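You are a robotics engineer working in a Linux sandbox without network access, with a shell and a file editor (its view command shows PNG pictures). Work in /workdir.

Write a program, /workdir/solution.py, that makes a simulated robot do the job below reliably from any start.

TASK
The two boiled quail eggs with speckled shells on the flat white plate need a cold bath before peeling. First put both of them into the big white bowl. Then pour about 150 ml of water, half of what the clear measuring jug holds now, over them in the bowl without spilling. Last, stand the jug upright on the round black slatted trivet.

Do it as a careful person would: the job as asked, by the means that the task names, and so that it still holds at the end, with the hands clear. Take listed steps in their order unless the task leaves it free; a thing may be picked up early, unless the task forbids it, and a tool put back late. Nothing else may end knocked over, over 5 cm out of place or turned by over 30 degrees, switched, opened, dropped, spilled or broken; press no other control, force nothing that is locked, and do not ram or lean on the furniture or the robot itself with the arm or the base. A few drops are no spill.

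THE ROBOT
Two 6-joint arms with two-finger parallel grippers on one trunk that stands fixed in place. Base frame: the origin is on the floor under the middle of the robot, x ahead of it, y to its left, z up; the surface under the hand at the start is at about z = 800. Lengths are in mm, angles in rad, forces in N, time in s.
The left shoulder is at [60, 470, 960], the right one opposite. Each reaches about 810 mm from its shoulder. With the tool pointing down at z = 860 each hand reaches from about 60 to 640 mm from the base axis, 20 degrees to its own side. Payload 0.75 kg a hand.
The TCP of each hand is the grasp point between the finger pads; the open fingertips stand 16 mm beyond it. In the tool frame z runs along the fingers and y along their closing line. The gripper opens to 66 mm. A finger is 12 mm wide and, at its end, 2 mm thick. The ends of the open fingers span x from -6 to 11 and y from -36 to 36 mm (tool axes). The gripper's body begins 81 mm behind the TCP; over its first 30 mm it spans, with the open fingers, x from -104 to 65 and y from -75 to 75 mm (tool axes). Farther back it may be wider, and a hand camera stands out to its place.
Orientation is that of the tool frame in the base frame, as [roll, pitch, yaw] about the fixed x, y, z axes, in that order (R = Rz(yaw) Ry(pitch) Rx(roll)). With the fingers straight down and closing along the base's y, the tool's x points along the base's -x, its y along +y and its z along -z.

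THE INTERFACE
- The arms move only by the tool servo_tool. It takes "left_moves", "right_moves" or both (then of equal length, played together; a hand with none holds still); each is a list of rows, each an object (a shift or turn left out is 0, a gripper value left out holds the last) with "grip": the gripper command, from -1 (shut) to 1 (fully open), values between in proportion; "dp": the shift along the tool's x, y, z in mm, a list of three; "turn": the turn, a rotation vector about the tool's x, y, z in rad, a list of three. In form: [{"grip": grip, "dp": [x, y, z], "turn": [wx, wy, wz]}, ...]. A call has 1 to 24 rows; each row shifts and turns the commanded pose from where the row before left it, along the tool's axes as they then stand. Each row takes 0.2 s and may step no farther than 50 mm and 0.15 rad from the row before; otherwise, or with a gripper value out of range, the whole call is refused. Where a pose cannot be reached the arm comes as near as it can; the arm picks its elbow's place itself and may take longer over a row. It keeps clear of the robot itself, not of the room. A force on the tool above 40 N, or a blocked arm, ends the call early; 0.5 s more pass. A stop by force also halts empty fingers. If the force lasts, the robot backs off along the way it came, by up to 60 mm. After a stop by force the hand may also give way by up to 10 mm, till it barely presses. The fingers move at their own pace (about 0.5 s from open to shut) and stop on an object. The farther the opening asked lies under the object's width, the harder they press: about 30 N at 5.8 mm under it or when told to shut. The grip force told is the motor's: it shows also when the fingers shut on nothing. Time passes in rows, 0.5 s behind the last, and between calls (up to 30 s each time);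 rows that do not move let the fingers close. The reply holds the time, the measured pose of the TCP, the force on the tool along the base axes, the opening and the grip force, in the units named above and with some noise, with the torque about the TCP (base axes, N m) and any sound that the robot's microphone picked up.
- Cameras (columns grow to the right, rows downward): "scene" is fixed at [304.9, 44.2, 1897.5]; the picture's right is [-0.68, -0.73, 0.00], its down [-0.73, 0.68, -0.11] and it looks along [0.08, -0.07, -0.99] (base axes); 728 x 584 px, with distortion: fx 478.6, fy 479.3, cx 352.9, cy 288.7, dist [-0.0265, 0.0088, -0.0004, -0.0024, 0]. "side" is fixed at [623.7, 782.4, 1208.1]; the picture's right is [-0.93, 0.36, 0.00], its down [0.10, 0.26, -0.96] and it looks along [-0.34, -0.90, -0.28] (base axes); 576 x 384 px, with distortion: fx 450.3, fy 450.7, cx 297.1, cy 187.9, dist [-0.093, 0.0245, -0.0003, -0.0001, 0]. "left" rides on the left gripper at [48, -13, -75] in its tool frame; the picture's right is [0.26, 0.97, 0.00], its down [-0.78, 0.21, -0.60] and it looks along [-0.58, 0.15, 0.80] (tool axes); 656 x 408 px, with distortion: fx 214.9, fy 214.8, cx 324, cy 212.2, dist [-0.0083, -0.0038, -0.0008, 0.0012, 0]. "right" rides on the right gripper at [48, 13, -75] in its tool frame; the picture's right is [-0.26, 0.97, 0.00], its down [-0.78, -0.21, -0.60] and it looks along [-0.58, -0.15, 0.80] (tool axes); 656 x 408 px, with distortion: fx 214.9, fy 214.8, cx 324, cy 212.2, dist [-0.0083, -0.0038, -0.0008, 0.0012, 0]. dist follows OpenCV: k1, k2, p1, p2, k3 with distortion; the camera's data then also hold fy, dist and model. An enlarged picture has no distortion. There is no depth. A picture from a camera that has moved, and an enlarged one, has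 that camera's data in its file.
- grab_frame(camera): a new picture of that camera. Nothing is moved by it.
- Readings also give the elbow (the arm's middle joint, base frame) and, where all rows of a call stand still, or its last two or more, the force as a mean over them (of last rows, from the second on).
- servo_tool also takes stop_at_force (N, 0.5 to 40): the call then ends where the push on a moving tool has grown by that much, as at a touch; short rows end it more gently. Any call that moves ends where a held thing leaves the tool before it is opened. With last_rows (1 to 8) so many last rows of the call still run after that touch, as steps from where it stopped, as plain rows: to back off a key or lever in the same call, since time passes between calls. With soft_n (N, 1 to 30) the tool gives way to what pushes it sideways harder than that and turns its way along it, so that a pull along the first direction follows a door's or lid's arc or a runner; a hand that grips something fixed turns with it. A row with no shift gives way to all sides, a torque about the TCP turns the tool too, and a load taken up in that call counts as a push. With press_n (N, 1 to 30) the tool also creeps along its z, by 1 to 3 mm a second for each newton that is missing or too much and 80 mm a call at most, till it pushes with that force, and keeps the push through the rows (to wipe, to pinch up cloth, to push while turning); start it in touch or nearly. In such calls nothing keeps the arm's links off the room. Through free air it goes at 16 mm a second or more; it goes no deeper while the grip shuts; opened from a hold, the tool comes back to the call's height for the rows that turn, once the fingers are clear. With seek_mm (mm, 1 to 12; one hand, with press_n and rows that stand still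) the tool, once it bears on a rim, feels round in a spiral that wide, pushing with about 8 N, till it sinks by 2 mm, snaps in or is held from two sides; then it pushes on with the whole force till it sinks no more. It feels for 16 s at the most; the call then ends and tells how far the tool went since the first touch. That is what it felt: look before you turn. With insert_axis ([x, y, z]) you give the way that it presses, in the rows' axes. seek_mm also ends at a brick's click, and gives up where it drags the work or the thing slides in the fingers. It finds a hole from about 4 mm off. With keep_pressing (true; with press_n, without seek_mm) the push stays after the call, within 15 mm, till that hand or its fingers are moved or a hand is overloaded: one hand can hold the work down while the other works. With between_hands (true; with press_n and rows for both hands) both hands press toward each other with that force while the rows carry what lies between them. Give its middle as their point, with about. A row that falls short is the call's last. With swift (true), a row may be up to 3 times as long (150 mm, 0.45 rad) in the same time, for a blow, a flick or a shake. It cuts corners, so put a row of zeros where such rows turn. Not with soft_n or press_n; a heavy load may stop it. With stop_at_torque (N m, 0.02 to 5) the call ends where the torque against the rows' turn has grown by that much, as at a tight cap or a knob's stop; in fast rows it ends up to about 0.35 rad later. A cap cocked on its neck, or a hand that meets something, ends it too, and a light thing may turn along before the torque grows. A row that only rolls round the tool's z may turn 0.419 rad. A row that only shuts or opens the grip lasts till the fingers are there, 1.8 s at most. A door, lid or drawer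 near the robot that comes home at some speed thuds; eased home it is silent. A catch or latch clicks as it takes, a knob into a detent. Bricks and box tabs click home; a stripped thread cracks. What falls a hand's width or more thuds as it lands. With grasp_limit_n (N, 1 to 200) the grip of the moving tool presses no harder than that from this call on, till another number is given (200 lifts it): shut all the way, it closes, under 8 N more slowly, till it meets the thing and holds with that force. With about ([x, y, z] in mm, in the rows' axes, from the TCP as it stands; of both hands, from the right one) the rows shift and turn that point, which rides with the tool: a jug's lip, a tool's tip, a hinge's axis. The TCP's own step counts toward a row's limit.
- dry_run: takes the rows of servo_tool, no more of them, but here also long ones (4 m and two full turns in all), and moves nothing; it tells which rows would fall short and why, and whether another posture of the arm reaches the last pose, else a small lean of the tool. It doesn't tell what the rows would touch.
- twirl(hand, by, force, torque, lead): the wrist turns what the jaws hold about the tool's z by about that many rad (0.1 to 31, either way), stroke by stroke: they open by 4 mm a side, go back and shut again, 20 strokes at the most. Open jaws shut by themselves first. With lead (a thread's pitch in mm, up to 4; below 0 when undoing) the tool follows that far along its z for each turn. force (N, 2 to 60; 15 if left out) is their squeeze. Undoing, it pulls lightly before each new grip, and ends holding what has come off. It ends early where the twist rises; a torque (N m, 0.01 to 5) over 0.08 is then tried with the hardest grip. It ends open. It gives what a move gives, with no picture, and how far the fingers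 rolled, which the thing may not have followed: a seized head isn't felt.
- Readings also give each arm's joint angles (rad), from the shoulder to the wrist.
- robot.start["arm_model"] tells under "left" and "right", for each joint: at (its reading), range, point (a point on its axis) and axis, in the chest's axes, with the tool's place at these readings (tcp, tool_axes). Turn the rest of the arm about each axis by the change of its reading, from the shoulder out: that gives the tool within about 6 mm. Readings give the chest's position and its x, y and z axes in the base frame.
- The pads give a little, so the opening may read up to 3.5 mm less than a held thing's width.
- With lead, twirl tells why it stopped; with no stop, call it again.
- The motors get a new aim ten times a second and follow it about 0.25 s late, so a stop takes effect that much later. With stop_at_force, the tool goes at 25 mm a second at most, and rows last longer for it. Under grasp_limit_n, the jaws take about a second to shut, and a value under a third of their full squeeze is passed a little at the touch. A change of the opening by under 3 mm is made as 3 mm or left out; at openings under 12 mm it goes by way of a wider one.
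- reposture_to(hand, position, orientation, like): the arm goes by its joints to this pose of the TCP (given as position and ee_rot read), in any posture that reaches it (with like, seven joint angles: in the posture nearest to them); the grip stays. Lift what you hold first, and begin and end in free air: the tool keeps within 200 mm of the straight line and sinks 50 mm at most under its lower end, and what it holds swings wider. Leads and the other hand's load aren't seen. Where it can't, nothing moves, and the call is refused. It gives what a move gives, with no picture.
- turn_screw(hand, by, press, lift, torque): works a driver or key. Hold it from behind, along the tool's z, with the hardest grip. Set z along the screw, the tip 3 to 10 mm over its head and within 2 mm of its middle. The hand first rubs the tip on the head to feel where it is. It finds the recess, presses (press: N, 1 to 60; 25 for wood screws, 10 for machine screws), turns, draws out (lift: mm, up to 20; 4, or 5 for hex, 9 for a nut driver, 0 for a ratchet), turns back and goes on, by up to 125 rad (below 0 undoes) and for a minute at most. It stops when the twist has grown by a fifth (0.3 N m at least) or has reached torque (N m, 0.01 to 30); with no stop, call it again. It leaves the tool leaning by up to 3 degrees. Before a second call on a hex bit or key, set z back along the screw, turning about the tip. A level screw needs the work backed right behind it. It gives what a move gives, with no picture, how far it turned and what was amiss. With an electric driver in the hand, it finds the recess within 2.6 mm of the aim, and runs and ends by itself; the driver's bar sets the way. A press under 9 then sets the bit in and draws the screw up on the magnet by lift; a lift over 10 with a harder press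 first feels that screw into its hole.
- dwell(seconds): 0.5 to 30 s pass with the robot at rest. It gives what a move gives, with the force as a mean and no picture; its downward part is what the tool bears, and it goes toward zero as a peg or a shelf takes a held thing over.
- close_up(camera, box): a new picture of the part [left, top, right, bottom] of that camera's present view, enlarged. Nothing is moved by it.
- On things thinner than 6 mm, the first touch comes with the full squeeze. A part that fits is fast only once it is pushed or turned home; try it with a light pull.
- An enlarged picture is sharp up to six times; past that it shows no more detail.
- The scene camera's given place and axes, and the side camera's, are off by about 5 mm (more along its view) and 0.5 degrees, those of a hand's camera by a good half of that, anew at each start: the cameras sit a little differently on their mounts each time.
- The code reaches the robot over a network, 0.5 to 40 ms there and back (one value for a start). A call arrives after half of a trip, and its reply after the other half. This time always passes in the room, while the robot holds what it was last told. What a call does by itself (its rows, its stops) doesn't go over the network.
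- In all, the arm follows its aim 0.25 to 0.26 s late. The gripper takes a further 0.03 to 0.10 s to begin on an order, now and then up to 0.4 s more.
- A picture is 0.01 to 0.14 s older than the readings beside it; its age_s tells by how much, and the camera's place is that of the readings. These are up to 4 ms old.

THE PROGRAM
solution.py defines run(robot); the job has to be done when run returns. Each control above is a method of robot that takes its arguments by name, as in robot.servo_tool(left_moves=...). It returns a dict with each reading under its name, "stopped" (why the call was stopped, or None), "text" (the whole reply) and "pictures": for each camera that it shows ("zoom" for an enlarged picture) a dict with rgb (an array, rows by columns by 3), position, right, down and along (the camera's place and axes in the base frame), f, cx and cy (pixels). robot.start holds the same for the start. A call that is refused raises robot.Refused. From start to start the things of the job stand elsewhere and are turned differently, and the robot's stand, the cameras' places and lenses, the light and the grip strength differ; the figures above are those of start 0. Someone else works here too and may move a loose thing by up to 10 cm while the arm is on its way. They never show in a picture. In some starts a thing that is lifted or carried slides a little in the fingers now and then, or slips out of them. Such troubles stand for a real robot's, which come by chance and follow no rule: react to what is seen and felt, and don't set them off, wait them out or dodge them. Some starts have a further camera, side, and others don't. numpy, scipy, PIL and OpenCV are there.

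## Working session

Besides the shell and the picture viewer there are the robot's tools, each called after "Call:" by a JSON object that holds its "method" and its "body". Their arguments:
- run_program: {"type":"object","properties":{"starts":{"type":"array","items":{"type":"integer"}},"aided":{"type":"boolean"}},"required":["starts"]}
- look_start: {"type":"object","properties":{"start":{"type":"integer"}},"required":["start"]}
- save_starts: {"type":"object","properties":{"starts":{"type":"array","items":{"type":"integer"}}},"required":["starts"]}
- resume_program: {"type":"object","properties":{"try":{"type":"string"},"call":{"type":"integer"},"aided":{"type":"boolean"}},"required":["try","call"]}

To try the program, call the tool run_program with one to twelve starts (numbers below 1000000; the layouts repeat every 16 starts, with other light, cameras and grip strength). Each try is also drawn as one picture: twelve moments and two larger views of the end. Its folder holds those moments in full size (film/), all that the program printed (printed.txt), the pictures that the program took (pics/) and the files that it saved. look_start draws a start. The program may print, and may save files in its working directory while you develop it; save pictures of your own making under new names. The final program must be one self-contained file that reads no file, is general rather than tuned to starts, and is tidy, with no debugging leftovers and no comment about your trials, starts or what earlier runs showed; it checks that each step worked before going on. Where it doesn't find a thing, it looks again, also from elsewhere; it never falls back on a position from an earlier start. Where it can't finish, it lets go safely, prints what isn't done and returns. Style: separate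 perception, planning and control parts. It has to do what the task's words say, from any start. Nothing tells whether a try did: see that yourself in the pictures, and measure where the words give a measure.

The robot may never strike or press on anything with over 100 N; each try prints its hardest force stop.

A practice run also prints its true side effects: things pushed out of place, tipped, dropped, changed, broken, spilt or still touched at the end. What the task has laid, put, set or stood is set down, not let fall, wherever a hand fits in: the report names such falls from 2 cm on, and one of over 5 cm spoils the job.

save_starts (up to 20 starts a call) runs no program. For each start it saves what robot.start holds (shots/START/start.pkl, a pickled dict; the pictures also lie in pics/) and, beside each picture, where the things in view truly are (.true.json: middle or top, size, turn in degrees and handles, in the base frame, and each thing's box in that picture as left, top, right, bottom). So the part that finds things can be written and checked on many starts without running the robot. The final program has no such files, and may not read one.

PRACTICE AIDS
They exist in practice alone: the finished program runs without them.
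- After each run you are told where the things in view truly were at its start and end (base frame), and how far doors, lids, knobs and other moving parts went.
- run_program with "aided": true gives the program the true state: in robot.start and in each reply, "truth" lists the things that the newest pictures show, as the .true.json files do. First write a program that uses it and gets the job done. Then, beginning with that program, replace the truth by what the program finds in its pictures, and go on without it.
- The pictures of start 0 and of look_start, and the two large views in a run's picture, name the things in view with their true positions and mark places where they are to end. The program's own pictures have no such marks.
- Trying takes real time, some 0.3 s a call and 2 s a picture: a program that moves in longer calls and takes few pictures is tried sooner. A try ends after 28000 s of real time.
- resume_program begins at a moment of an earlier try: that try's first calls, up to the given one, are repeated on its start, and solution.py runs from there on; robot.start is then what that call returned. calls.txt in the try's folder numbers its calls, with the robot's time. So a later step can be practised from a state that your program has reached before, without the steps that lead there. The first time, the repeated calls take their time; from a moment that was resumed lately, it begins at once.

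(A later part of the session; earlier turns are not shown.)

View /workdir/dev/m.png

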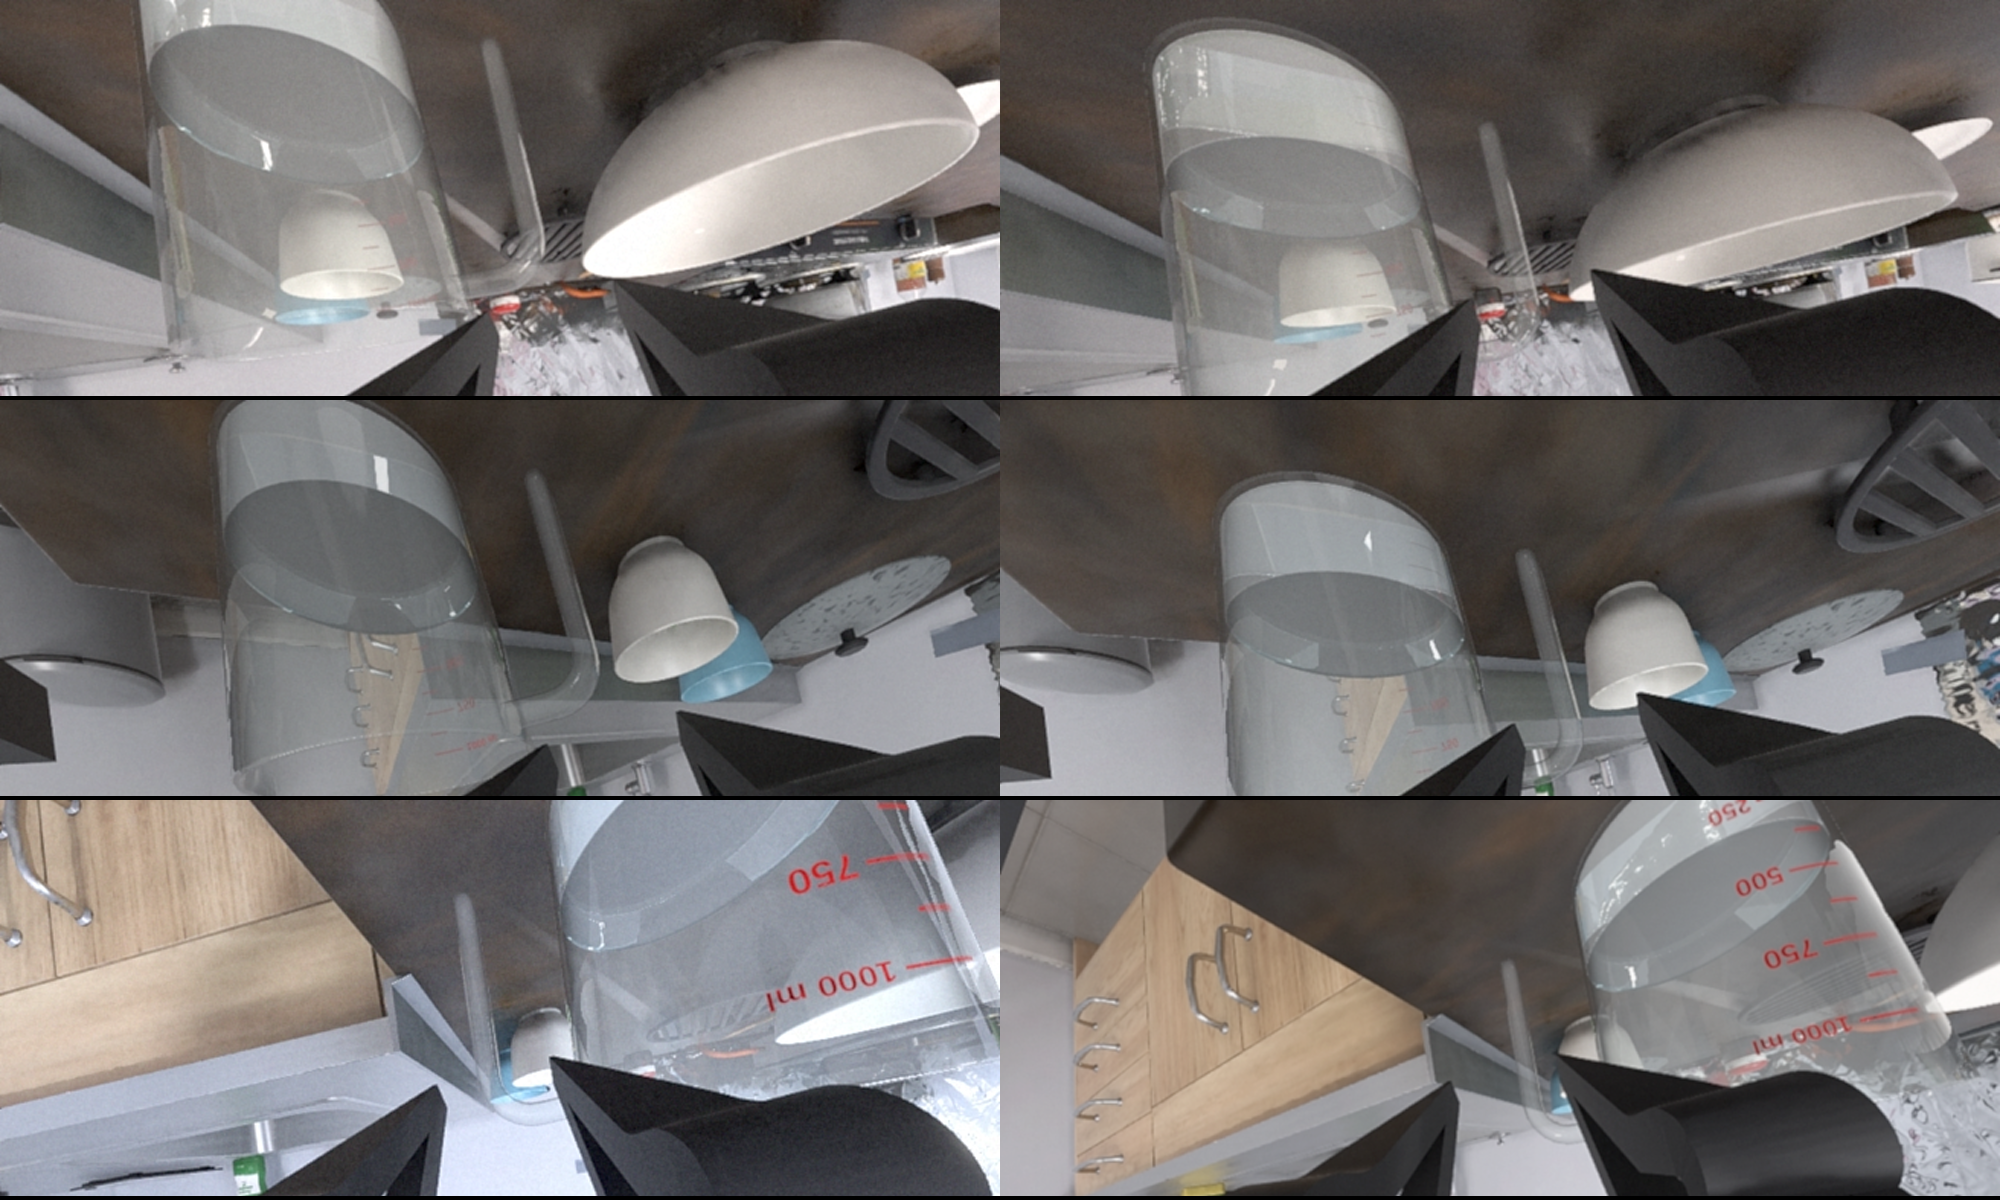

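```bash
cd /workdir/dev; ls -la . src; wc -l src/*; cat src/00_head.py src/10_geometry.py
```

```text
.:
total 17856
drwxr-xr-x 3 agent agent    4096 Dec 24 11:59 .
drwxr-xr-x 7 agent agent    4096 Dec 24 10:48 ..
-rw-r--r-- 1 agent agent    5440 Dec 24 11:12 base.py
-rw-r--r-- 1 agent agent    1489 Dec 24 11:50 dbg.py
-rw-r--r-- 1 agent agent    2297 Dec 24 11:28 handerr.py
-rw-r--r-- 1 agent agent     839 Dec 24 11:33 ld.py
-rw-r--r-- 1 agent agent 2995172 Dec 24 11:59 m.png
-rw-r--r-- 1 agent agent     364 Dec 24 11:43 mk.py
-rw-r--r-- 1 agent agent     716 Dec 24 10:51 mont.py
-rw-r--r-- 1 agent agent     767 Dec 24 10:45 ov.py
-rw-r--r-- 1 agent agent 2574951 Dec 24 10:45 ov0.png
-rw-r--r-- 1 agent agent 2340612 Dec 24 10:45 ov1.png
-rw-r--r-- 1 agent agent 2428485 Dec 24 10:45 ov2.png
-rw-r--r-- 1 agent agent     576 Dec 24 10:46 ov2.py
-rw-r--r-- 1 agent agent 2444785 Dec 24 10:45 ov3.png
-rw-r--r-- 1 agent agent    1336 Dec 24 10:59 overlay.py
-rw-r--r-- 1 agent agent 2978033 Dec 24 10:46 ovs0.png
-rw-r--r-- 1 agent agent 2300220 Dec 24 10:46 ovs1.png
-rw-r--r-- 1 agent agent     953 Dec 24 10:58 rect.py
-rw-r--r-- 1 agent agent    1131 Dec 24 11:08 rect2.py
-rw-r--r-- 1 agent agent    1541 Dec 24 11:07 rim0.pkl
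-rw-r--r-- 1 agent agent    2002 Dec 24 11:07 rim0.py
-rw-r--r-- 1 agent agent    1273 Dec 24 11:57 rp.py
-rw-r--r-- 1 agent agent   47719 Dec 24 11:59 sol.py
drwxr-xr-x 2 agent agent    4096 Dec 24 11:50 src
-rw-r--r-- 1 agent agent     754 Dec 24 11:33 t1.py
-rw-r--r-- 1 agent agent     283 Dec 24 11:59 t10.py
-rw-r--r-- 1 agent agent     989 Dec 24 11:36 t2.py
-rw-r--r-- 1 agent agent     830 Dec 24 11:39 t3.py
-rw-r--r-- 1 agent agent     402 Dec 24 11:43 t4.py
-rw-r--r-- 1 agent agent    1210 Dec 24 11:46 t5.py
-rw-r--r-- 1 agent agent     544 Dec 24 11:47 t6.py
-rw-r--r-- 1 agent agent     405 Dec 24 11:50 t7.py
-rw-r--r-- 1 agent agent     459 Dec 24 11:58 t8.py
-rw-r--r-- 1 agent agent     538 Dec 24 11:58 t9.py
-rw-r--r-- 1 agent agent   24824 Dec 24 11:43 truth.pkl
-rw-r--r-- 1 agent agent     281 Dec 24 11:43 tt.py
-rw-r--r-- 1 agent agent    1251 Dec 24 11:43 tw.py
-rw-r--r-- 1 agent agent    1602 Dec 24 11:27 water0.py
-rw-r--r-- 1 agent agent    2322 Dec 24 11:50 x1.py

src:
total 64
drwxr-xr-x 2 agent agent  4096 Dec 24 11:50 .
drwxr-xr-x 3 agent agent  4096 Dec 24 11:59 ..
-rw-r--r-- 1 agent agent  1595 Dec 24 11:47 00_head.py
-rw-r--r-- 1 agent agent  2723 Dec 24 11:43 10_geometry.py
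-rw-r--r-- 1 agent agent 16270 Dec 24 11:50 20_perception.py
-rw-r--r-- 1 agent agent 18189 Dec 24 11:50 30_planning.py
-rw-r--r-- 1 agent agent  8942 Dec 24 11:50 40_control.py
   37 src/00_head.py
   95 src/10_geometry.py
  329 src/20_perception.py
  389 src/30_planning.py
  214 src/40_control.py
 1064 total
"""Put two quail eggs into a bowl, pour half of a jug of water over them, stand the jug on a trivet.

Parts: geometry, perception, planning, control. Lengths are in mm, angles in rad, volumes in ml.
Poses are 4 x 4 matrices in the base frame.
"""
import itertools
from dataclasses import dataclass, field, replace

import cv2
import numpy as np
from scipy.ndimage import correlate1d, map_coordinates
from scipy.optimize import least_squares
from scipy.spatial.transform import Rotation

# Sizes of the things. The jug's frame has its origin under the jug's axis and x toward the spout.
COUNTER = 800.0
PLATE_RADIUS, PLATE_RIM, PLATE_FLOOR = 99.3, 818.5, 805.5
BOWL_RADIUS, BOWL_RIM, BOWL_FLOOR = 124.0, 898.5, 811.0
CUP_RADIUS, CUP_RIM = 47.5, 874.0
TRIVET_RADIUS, TRIVET_TOP, SLAT_PITCH = 90.0, 818.0, 21.0
EGG_LENGTH, EGG_WIDTH = 34.0, 27.0
JUG_RADIUS, JUG_BASE_RADIUS, JUG_HEIGHT, SPOUT_LENGTH = 58.65, 49.0, 144.0, 11.55
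HANDLE_RADIUS, HANDLE_THICKNESS = 95.0, 10.0
LIP = np.array([JUG_RADIUS + SPOUT_LENGTH, 0.0, JUG_HEIGHT])

# Outlines seen from above, as (distance from the axis, height).
PLATE_PROFILE = [(0, PLATE_FLOOR), (72, PLATE_FLOOR), (97, 820), (100, 820), (101, COUNTER)]
BOWL_PROFILE = [(0, BOWL_FLOOR), (52, BOWL_FLOOR), (73, 828), (100, 863), (121, 900), (125, 900), (126, COUNTER)]

# The robot.
SHOULDERS = {'left': np.array([60.0, 470.0, 960.0]), 'right': np.array([60.0, -470.0, 960.0])}
UPPER_ARM, FOREARM, HAND_LENGTH, ELBOW_BEND = 305.9, 300.0, 199.8, 0.1968
STAND_FRONT, STAND_TOP = 205.0, 840.0
FULL_OPENING, FINGERTIP = 66.0, 16.0
UP = np.array([0.0, 0.0, 1.0])


# ---------------------------------------------------------------------------------------------
# Geometry
# ---------------------------------------------------------------------------------------------

def rot(axis, angle):
    """Rotation matrix (or one for each angle) about 'x', 'y' or 'z'."""
    return Rotation.from_rotvec(np.multiply.outer(angle, np.eye(3)['xyz'.index(axis)])).as_matrix()


def rotation(vector):
    return Rotation.from_rotvec(vector).as_matrix()


def rotation_vector(matrix):
    return Rotation.from_matrix(matrix).as_rotvec()


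def pose(position=(0, 0, 0), axes=np.eye(3)):
    result = np.eye(4)
    result[:3, :3], result[:3, 3] = axes, position
    return result


def shifted(frame, shift):
    return pose(shift) @ frame


def turned_about(point, axes):
    """The motion that turns by `axes` and leaves `point` in its place."""
    return pose(point - axes @ point, axes)


def transform(frame, points):
    return points @ np.swapaxes(frame[..., :3, :3], -1, -2) + frame[..., None, :3, 3]


def pointing_down(heading, pitch=0.0):
    """Tool axes with the fingers swung by `pitch` from straight down toward `heading`."""
    return rot('z', heading) @ rot('y', -pitch) @ np.diag([-1.0, 1.0, -1.0])


def wrap(angle):
    return (angle + np.pi) % (2 * np.pi) - np.pi


def bearing(vector):
    return np.arctan2(vector[..., 1], vector[..., 0])


def direction(angle):
    return np.stack([np.cos(angle), np.sin(angle), np.zeros_like(angle, dtype=float)], -1)


def span(a, b):
    """Distance as seen from above."""
    return np.linalg.norm(np.asarray(a)[..., :2] - np.asarray(b)[..., :2], axis=-1)


def at_height(point, z):
    return np.array([point[0], point[1], z], float)


def angles(count):
    return np.linspace(-np.pi, np.pi, count, endpoint=False)


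def circle(centre, radius, count=120):
    return centre + radius * direction(angles(count))


def line(start, goal, step=25.0, turn=0.1):
    """Poses on the straight way from `start` (left out) to `goal`."""
    shift, swing = goal[:3, 3] - start[:3, 3], rotation_vector(start[:3, :3].T @ goal[:3, :3])
    count = max(1, int(np.ceil(max(np.linalg.norm(shift) / step, np.linalg.norm(swing) / turn))))
    return [pose(start[:3, 3] + t * shift, start[:3, :3] @ rotation(t * swing))
            for t in np.arange(1, count + 1) / count]


@dataclass
class Egg:
    centre: np.ndarray
    yaw: float


@dataclass
class World:
    """Where the things stand: the middle of each one's rim or top, and the jug's pose."""
    bowl: np.ndarray = None
    plate: np.ndarray = None
    trivet: np.ndarray = None
    jug: np.ndarray = None
    cups: list = field(default_factory=list)
    eggs: list = field(default_factory=list)
```

```bash
cd /workdir/dev; cat src/20_perception.py
```

```text
# ---------------------------------------------------------------------------------------------
# Perception
# ---------------------------------------------------------------------------------------------

WORK_MIDDLE, WORK_HALF = np.array([520.0, 0.0, 0.0]), (330, 680)


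class View:
    """A picture and its camera. What is hidden or outside the picture reads as NaN."""

    def __init__(self, picture):
        self.rgb = np.array(picture['rgb'], np.float32)
        self.eye = np.array(picture['position'], float)
        u, _, vt = np.linalg.svd(np.array([picture[k] for k in ('right', 'down', 'along')], float).T)
        self.axes = u @ vt
        self.focal = np.array([picture['f'], picture.get('fy', picture['f'])], float)
        self.middle = np.array([picture['cx'], picture['cy']], float)
        self.dist = picture.get('dist', np.zeros(5))
        self.size = np.array(self.rgb.shape[1::-1])

    @property
    def tone(self):
        return np.log(self.rgb.mean(2) + 10)

    @property
    def yellow(self):
        return np.log(self.rgb[..., :2].mean(2) + 20) - np.log(self.rgb[..., 2] + 20)

    @property
    def cyan(self):
        return np.log(self.rgb[..., 1:].mean(2) + 20) - np.log(self.rgb[..., 0] + 20)

    def project(self, points):
        local = (points - self.eye) @ self.axes
        flat = local[..., :2] / np.maximum(local[..., 2:], 1.0)
        x, y = flat[..., 0], flat[..., 1]
        k1, k2, p1, p2, k3 = self.dist
        r2 = np.minimum(x * x + y * y, 4.0)
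        gain = 1 + r2 * (k1 + r2 * (k2 + r2 * k3))
        bent = np.stack([x * gain + 2 * p1 * x * y + p2 * (r2 + 2 * x * x),
                         y * gain + 2 * p2 * x * y + p1 * (r2 + 2 * y * y)], -1)
        return bent * self.focal + self.middle

    def move(self, motion):
        self.eye, self.axes = transform(motion, self.eye)[0], motion[:3, :3] @ self.axes

    def pixels_per_mm(self, point):
        return self.focal[0] / ((point - self.eye) @ self.axes[:, 2])

    def box_around(self, points):
        """The part of the picture that holds the points, in the picture's own proportions."""
        pixels = self.project(points)
        low, high = pixels.min(0), pixels.max(0)
        half = min(((high - low) / self.size).max(), 1.0) * self.size / 2
        middle = np.clip((low + high) / 2, half, self.size - half)
        return [int(v) for v in (*(middle - half), *(middle + half))]

    def hide(self, points):
        """Blanks out the convex body that has these corners."""
        hull = cv2.convexHull(np.clip(self.project(points), -1e4, 1e4).astype(np.int32))
        mask = cv2.fillConvexPoly(np.zeros(self.rgb.shape[:2], np.uint8), hull, 1)
        grow = 2 * int(self.focal[0] / 45) + 1
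        self.rgb[cv2.dilate(mask, np.ones((grow, grow), np.uint8)) > 0] = np.nan


def sample(image, pixels):
    return map_coordinates(image, [pixels[..., 1], pixels[..., 0]], order=1, cval=np.nan)


def blur(image, sigma):
    return cv2.GaussianBlur(image, (0, 0), max(sigma, 0.3))


class Chart:
    """A level plane as it looks from straight above, on a grid in mm."""

    def __init__(self, view, image, centre, half, step):
        xs, ys = (np.arange(-h, h + step / 2, step) for h in np.broadcast_to(half, 2))
        self.step = step
        self.points = centre + np.stack([*np.meshgrid(xs, ys, indexing='ij'), np.zeros((len(xs), len(ys)))], -1)
        self.image = sample(blur(image, 0.4 * step * view.pixels_per_mm(centre)), view.project(self.points))

    def rings(self, radii, rate, count=60):
        """For each cell the mean, over all directions, of `rate` of the values found at those distances."""
        pad = int(max(radii) / self.step) + 2
        wide = np.pad(self.image, pad, constant_values=np.nan)
        rows, columns = self.image.shape
        total = np.zeros_like(self.image)
        for way in direction(angles(count))[:, :2]:
            cells = pad + np.rint(np.outer(radii, way) / self.step).astype(int)
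            total += np.nan_to_num(rate(*(wide[i:i + rows, j:j + columns] for i, j in cells)))
        return total / count

    def peaks(self, score, apart, count):
        """The best places as (score, point), no two of them nearer than `apart`."""
        score, found = np.nan_to_num(score, nan=-np.inf), []
        for _ in range(count):
            cell = np.unravel_index(score.argmax(), score.shape)
            found.append((score[cell], self.points[cell]))
            score = np.where(span(self.points, self.points[cell]) < apart, -np.inf, score)
        return found


def brighter_inside(limit):
    return lambda inner, outer: np.clip((inner - outer) / limit, -0.5, 1)


def bright_line(limit):
    return lambda inner, middle, outer: np.clip((middle - np.maximum(inner, outer)) / limit, -0.3, 1)


def normals_of(pixels):
    """Unit normals of a curve in a picture; outward for one that runs anticlockwise as seen from above."""
    along = np.gradient(pixels, axis=0)
    return np.stack([-along[:, 1], along[:, 0]], -1) / (np.linalg.norm(along, axis=-1, keepdims=True) + 1e-9)


def balanced(kernel):
    """The kernel with its positive and its negative part each scaled to a sum of one."""
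    return kernel / np.where(kernel > 0, kernel[kernel > 0].sum(), -kernel[kernel < 0].sum())


TAPS = np.linspace(-3, 3, 19)
EDGE_KERNELS = {'drop': balanced(-TAPS * np.exp(-TAPS ** 2 / 2)), 'line': balanced((1 - TAPS ** 2) * np.exp(-TAPS ** 2 / 2))}


def trace(image, pixels, reach, width, kind):
    """Looks across a curve for a 'drop' in brightness or a bright 'line'.

    Gives the best place by each point, the curve's normal there and the contrast (NaN where hidden).
    """
    normals = normals_of(pixels)
    step = width / 3
    offsets = np.arange(-int(reach / step) - 9, int(reach / step) + 10) * step
    profile = sample(image, pixels[:, None] + offsets[:, None] * normals[:, None])
    response = correlate1d(profile, EDGE_KERNELS[kind], axis=1)[:, 9:-9]
    best = np.nan_to_num(response, nan=-np.inf).argmax(1)
    contrast = np.where(np.isnan(response[:, response.shape[1] // 2]), np.nan, response[np.arange(len(best)), best])
    return pixels + offsets[9 + best, None] * normals, normals, contrast


@dataclass
class Fit:
    """A fitted shape: its parameters and, curve by curve, the share in view and the share of that which matches."""
    values: np.ndarray
    seen: np.ndarray
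    matched: np.ndarray


def fit_curves(view, curves, kinds, start, spread, reaches, width, contrast):
    """Fits the parameters of `curves`, which gives curves in space, to edges of the given kinds in a picture.

    `spread` is how far each parameter may stray; `reaches` (how far to look, pass by pass) and `width`
    (the blur of an edge) are in mm.
    """
    start, spread = np.array(start, float), np.array(spread, float)
    values, scale = start, view.pixels_per_mm(curves(start)[0].mean(0))
    width, tone = max(width * scale, 0.8), view.tone
    for reach in reaches:
        traces = [trace(tone, view.project(curve), reach * scale, width, kind) for curve, kind in zip(curves(values), kinds)]
        found, normals, strength = (np.concatenate(part) for part in zip(*traces))
        good, slack = strength > contrast, max(reach * scale / 6, width / 2)

        def misses(trial):
            return good * np.nan_to_num(((view.project(np.vstack(curves(trial))) - found) * normals).sum(1)) / slack

        def residuals(trial):
            miss = misses(trial)
            return np.r_[np.sign(miss) * np.sqrt(np.log1p(miss * miss)), (trial - start) / spread]

        values = least_squares(residuals, values, x_scale=spread, max_nfev=25).x
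    ends = np.cumsum([len(part[0]) for part in traces])[:-1]
    seen, hits = np.split(np.isfinite(strength), ends), np.split(good & (abs(misses(values)) < 2), ends)
    return Fit(values, np.array([part.mean() for part in seen]), np.array([a.sum() / max(b.sum(), 1) for a, b in zip(hits, seen)]))


def find_white_disc(view, radius, height, near=None):
    """The middle of the rim of a white dish, or None."""
    centre, half = (WORK_MIDDLE, WORK_HALF) if near is None else (near, radius + 150)
    chart = Chart(view, view.tone, at_height(centre, height), half, 3.0)
    white = np.nanpercentile(chart.image, 98)
    score = chart.rings([radius - 6, radius + 6], brighter_inside(0.4))
    for ring in (0.55, 0.85):
        score += chart.rings([ring * radius], lambda tone: np.clip(tone - white + 0.45, -0.5, 0.1), 24)
    for _, point in chart.peaks(score, radius / 2, 2):
        fit = fit_curves(view, lambda v: [circle(point + v, radius)], ['drop'], (0, 0, 0), (20, 20, 6), (10, 5, 4), 2, 0.2)
        inside = sample(view.tone, view.project(circle(point, 0.8 * radius)))
        if fit.seen[0] * fit.matched[0] > 0.4 and abs(fit.values[2]) < 30 and np.nanpercentile(inside, 65) > white - 0.4:
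            return level_with(view, point + fit.values, height)
    return None


def level_with(view, point, height):
    """The point at that height which the camera sees in the same place."""
    return view.eye + (point - view.eye) * (height - view.eye[2]) / (point[2] - view.eye[2])


def hand_error(values, tcp):
    """The motion from where a hand is read to be to where it is: a shift and a turn about its TCP."""
    return shifted(turned_about(tcp, rotation(values[3:6])), values[:3])


HAND_SPREAD = np.array([15, 15, 12, 0.06, 0.06, 0.04])


def sight_dish(view, tcp, centre, radius):
    """The hand's error from its own picture of a white dish whose rim is known; or None."""
    chart = Chart(view, view.tone, centre, radius + 130, 4.0)
    score = chart.rings([radius - 12, radius + 12], brighter_inside(0.5))
    white = np.nanpercentile(chart.image, 97)
    score += chart.rings([0.6 * radius], lambda tone: np.clip(tone - white + 0.7, -0.5, 0.1), 24)
    score[span(chart.points, centre) > 130] = -1
    rim = circle(centre, radius, 180)
    for _, point in chart.peaks(score, 30, 2):
        fit = fit_curves(view, lambda v: [transform(np.linalg.inv(hand_error(v, tcp)), rim)], ['drop'],
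                         (*(centre - point), 0, 0, 0), HAND_SPREAD, (24, 14, 8, 4, 3), 1.0, 0.25)
        if fit.seen[0] > 0.25 and fit.matched[0] > 0.6 and np.linalg.norm(fit.values[3:]) < 0.2:
            return hand_error(fit.values, tcp)
    return None


def find_cups(view):
    """The middles of the rims of the cups that stand about."""
    chart = Chart(view, np.log(view.rgb.max(2) + 10), at_height(WORK_MIDDLE, CUP_RIM), WORK_HALF, 2.5)
    score = chart.rings([CUP_RADIUS - 3, CUP_RADIUS + 6], brighter_inside(0.8))
    return [point for value, point in chart.peaks(score, 90, 4) if value > 0.55]


def trivet_guesses(view):
    """Places with stripes of the trivet's pitch, the likeliest first."""
    chart = Chart(view, view.tone, at_height(WORK_MIDDLE, TRIVET_TOP), WORK_HALF, 3.0)
    filled = np.where(np.isnan(chart.image), np.nanmedian(chart.image), chart.image)
    detail = np.clip(filled - blur(filled, 3), -0.2, 0.2)
    best = np.zeros(detail.shape)
    for way in direction(np.linspace(0, np.pi, 30, endpoint=False)):
        phase = 2 * np.pi * (chart.points @ way) / SLAT_PITCH
        best = np.maximum(best, np.hypot(blur(detail * np.cos(phase), 13), blur(detail * np.sin(phase), 13)))
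    return [point for value, point in chart.peaks(best, TRIVET_RADIUS, 2) if value > 0.015]


def fit_trivet(view, guess):
    """The middle of the trivet's top from a close picture, by its ring; or None."""
    chart = Chart(view, view.tone, guess, TRIVET_RADIUS + 40, 1.0)
    radii = TRIVET_RADIUS + np.array([-12, -5, 2])
    score = chart.rings(radii, lambda inner, ring, outer: np.clip((ring - inner) / 0.3, -0.3, 1) + np.clip((ring - outer) / 0.3, -0.3, 1), 90)
    value, point = chart.peaks(score, 1, 1)[0]
    return point if value > 0.45 else None


def jug_top_curves(jug):
    """The rim and the two sides of the handle's upper arm."""
    turn, arm = angles(150), np.linspace(-66, -90, 14)
    radius = JUG_RADIUS + SPOUT_LENGTH * np.exp(-(turn / 0.314) ** 2)
    sides = [np.stack([x, np.full(len(x), y), np.full(len(x), 132.0)], -1) for x, y in ((arm, 11), (arm[::-1], -11))]
    return [transform(jug, curve) for curve in (radius[:, None] * direction(turn) + JUG_HEIGHT * UP, *sides)]


JUG_TOP_KINDS = ('line', 'drop', 'drop')


def jug_guesses(view, foot=COUNTER):
    """Places with a thin bright ring above a pale disc of water, as the middle of the jug's rim."""
    rim = Chart(view, view.tone, at_height(WORK_MIDDLE, foot + JUG_HEIGHT), WORK_HALF, 2.0)
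    water = Chart(view, view.tone, at_height(WORK_MIDDLE, foot + 35), WORK_HALF, 2.0)
    disc = water.rings([46, 55], brighter_inside(0.15), 40)
    score = rim.rings(JUG_RADIUS + np.array([-4, 0, 4]), bright_line(0.08)) + 0.5 * cv2.dilate(disc, np.ones((7, 7), np.uint8))
    return [point for _, point in rim.peaks(score, 50, 5)]


def fit_jug(view, guess, reach=20):
    """The pose of an upright jug from a close picture, given roughly the middle of its rim; or None."""
    chart = Chart(view, view.tone, guess, JUG_RADIUS + reach + 5, 0.8)
    score = chart.rings(JUG_RADIUS + np.array([-2.4, 0, 2.4]), bright_line(0.08), 90)
    foot = chart.peaks(score, 1, 1)[0][1] - JUG_HEIGHT * UP
    tone, scale = view.tone, view.pixels_per_mm(guess)

    def evidence(yaw):
        curves = zip(jug_top_curves(pose(foot, rot('z', yaw))), JUG_TOP_KINDS, (0.8, 2.0, 2.0))
        return sum(np.nansum(np.clip(trace(tone, view.project(curve), near * scale, 0.7 * scale, kind)[2], 0, 0.08))
                   for curve, kind, near in curves)

    fit = fit_curves(view, lambda v: jug_top_curves(pose(foot + v[:3], rot('z', v[3]))), JUG_TOP_KINDS,
                     (0, 0, 0, max(angles(120), key=evidence)), (5, 5, 15, 0.2), (2.5, 1.5, 1.5), 0.7, 0.03)
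    if fit.seen[0] < 0.6 or fit.matched[0] < 0.55:
        return None
    rim = level_with(view, foot + fit.values[:3] + JUG_HEIGHT * UP, guess[2])
    return pose(rim - JUG_HEIGHT * UP, rot('z', fit.values[3]))


def find_eggs(view, middle, radius):
    """The eggs that lie on something white within `radius` of `middle`, at its height: yellowish blobs."""
    chart = Chart(view, view.yellow, middle, radius + 25, 0.7)
    tone = Chart(view, view.tone, middle, radius + 25, 0.7).image
    inside = (span(chart.points, middle) < radius + 12) & np.isfinite(tone)
    if inside.sum() < 2000:
        return []
    white = np.percentile(tone[inside], 75)
    tint = blur(chart.image - np.median(chart.image[inside & (tone > white - 0.3)]), 1.0)
    lit = inside & (tone > white - 1.1)
    level = max(0.05, 0.5 * np.nanpercentile(tint[lit], 100 - 100 * 500 / lit.sum()))
    mask = cv2.morphologyEx((lit & (tint > level)).astype(np.uint8), cv2.MORPH_OPEN, np.ones((5, 5), np.uint8))
    eggs = []
    for contour in cv2.findContours(mask, cv2.RETR_EXTERNAL, cv2.CHAIN_APPROX_NONE)[0]:
        body = cv2.fillConvexPoly(np.zeros_like(mask), cv2.convexHull(contour), 1) > 0
        eggs += eggs_in_blob(view, chart.points[body], chart.step)
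    return eggs


def eggs_in_blob(view, points, step):
    """No egg, one egg or two that touch, from the cells of a blob."""
    centre = points.mean(0)
    sight = (centre - view.eye) / np.linalg.norm(centre - view.eye)
    share = len(points) * step ** 2 * abs(sight[2]) / (np.pi / 4 * EGG_LENGTH * EGG_WIDTH)
    slant = direction(bearing(sight))
    upright = (points - centre) - np.outer((points - centre) @ slant, slant) * (1 - abs(sight[2]))
    spreads, axes = np.linalg.eigh(np.cov(upright[:, :2].T) + 1e-3 * np.eye(2))
    if 1.5 < share < 2.8 and spreads[1] > 2 * spreads[0]:
        half = upright[:, :2] @ axes[:, 1] > 0
        return eggs_in_blob(view, points[half], step) + eggs_in_blob(view, points[~half], step)
    return [Egg(centre, bearing(axes[:, 1]))] if 0.45 < share < 1.5 and spreads[1] < 4 * spreads[0] else []


def finger_points(opening, side):
    """Points on one finger's edges in the tool frame."""
    sections = ((16, 6, 0, 2), (0, 11, 1, 10), (-20, 19, 3, 20), (-40, 27, 5, 27), (-60, 24, 6, 28), (-80, 20, 6, 28))
    return np.array([(2 + x, side * (opening / 2 + y), z)
                     for z, width, inner, outer in sections for x in (-width, width) for y in (inner, outer)], float)
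```

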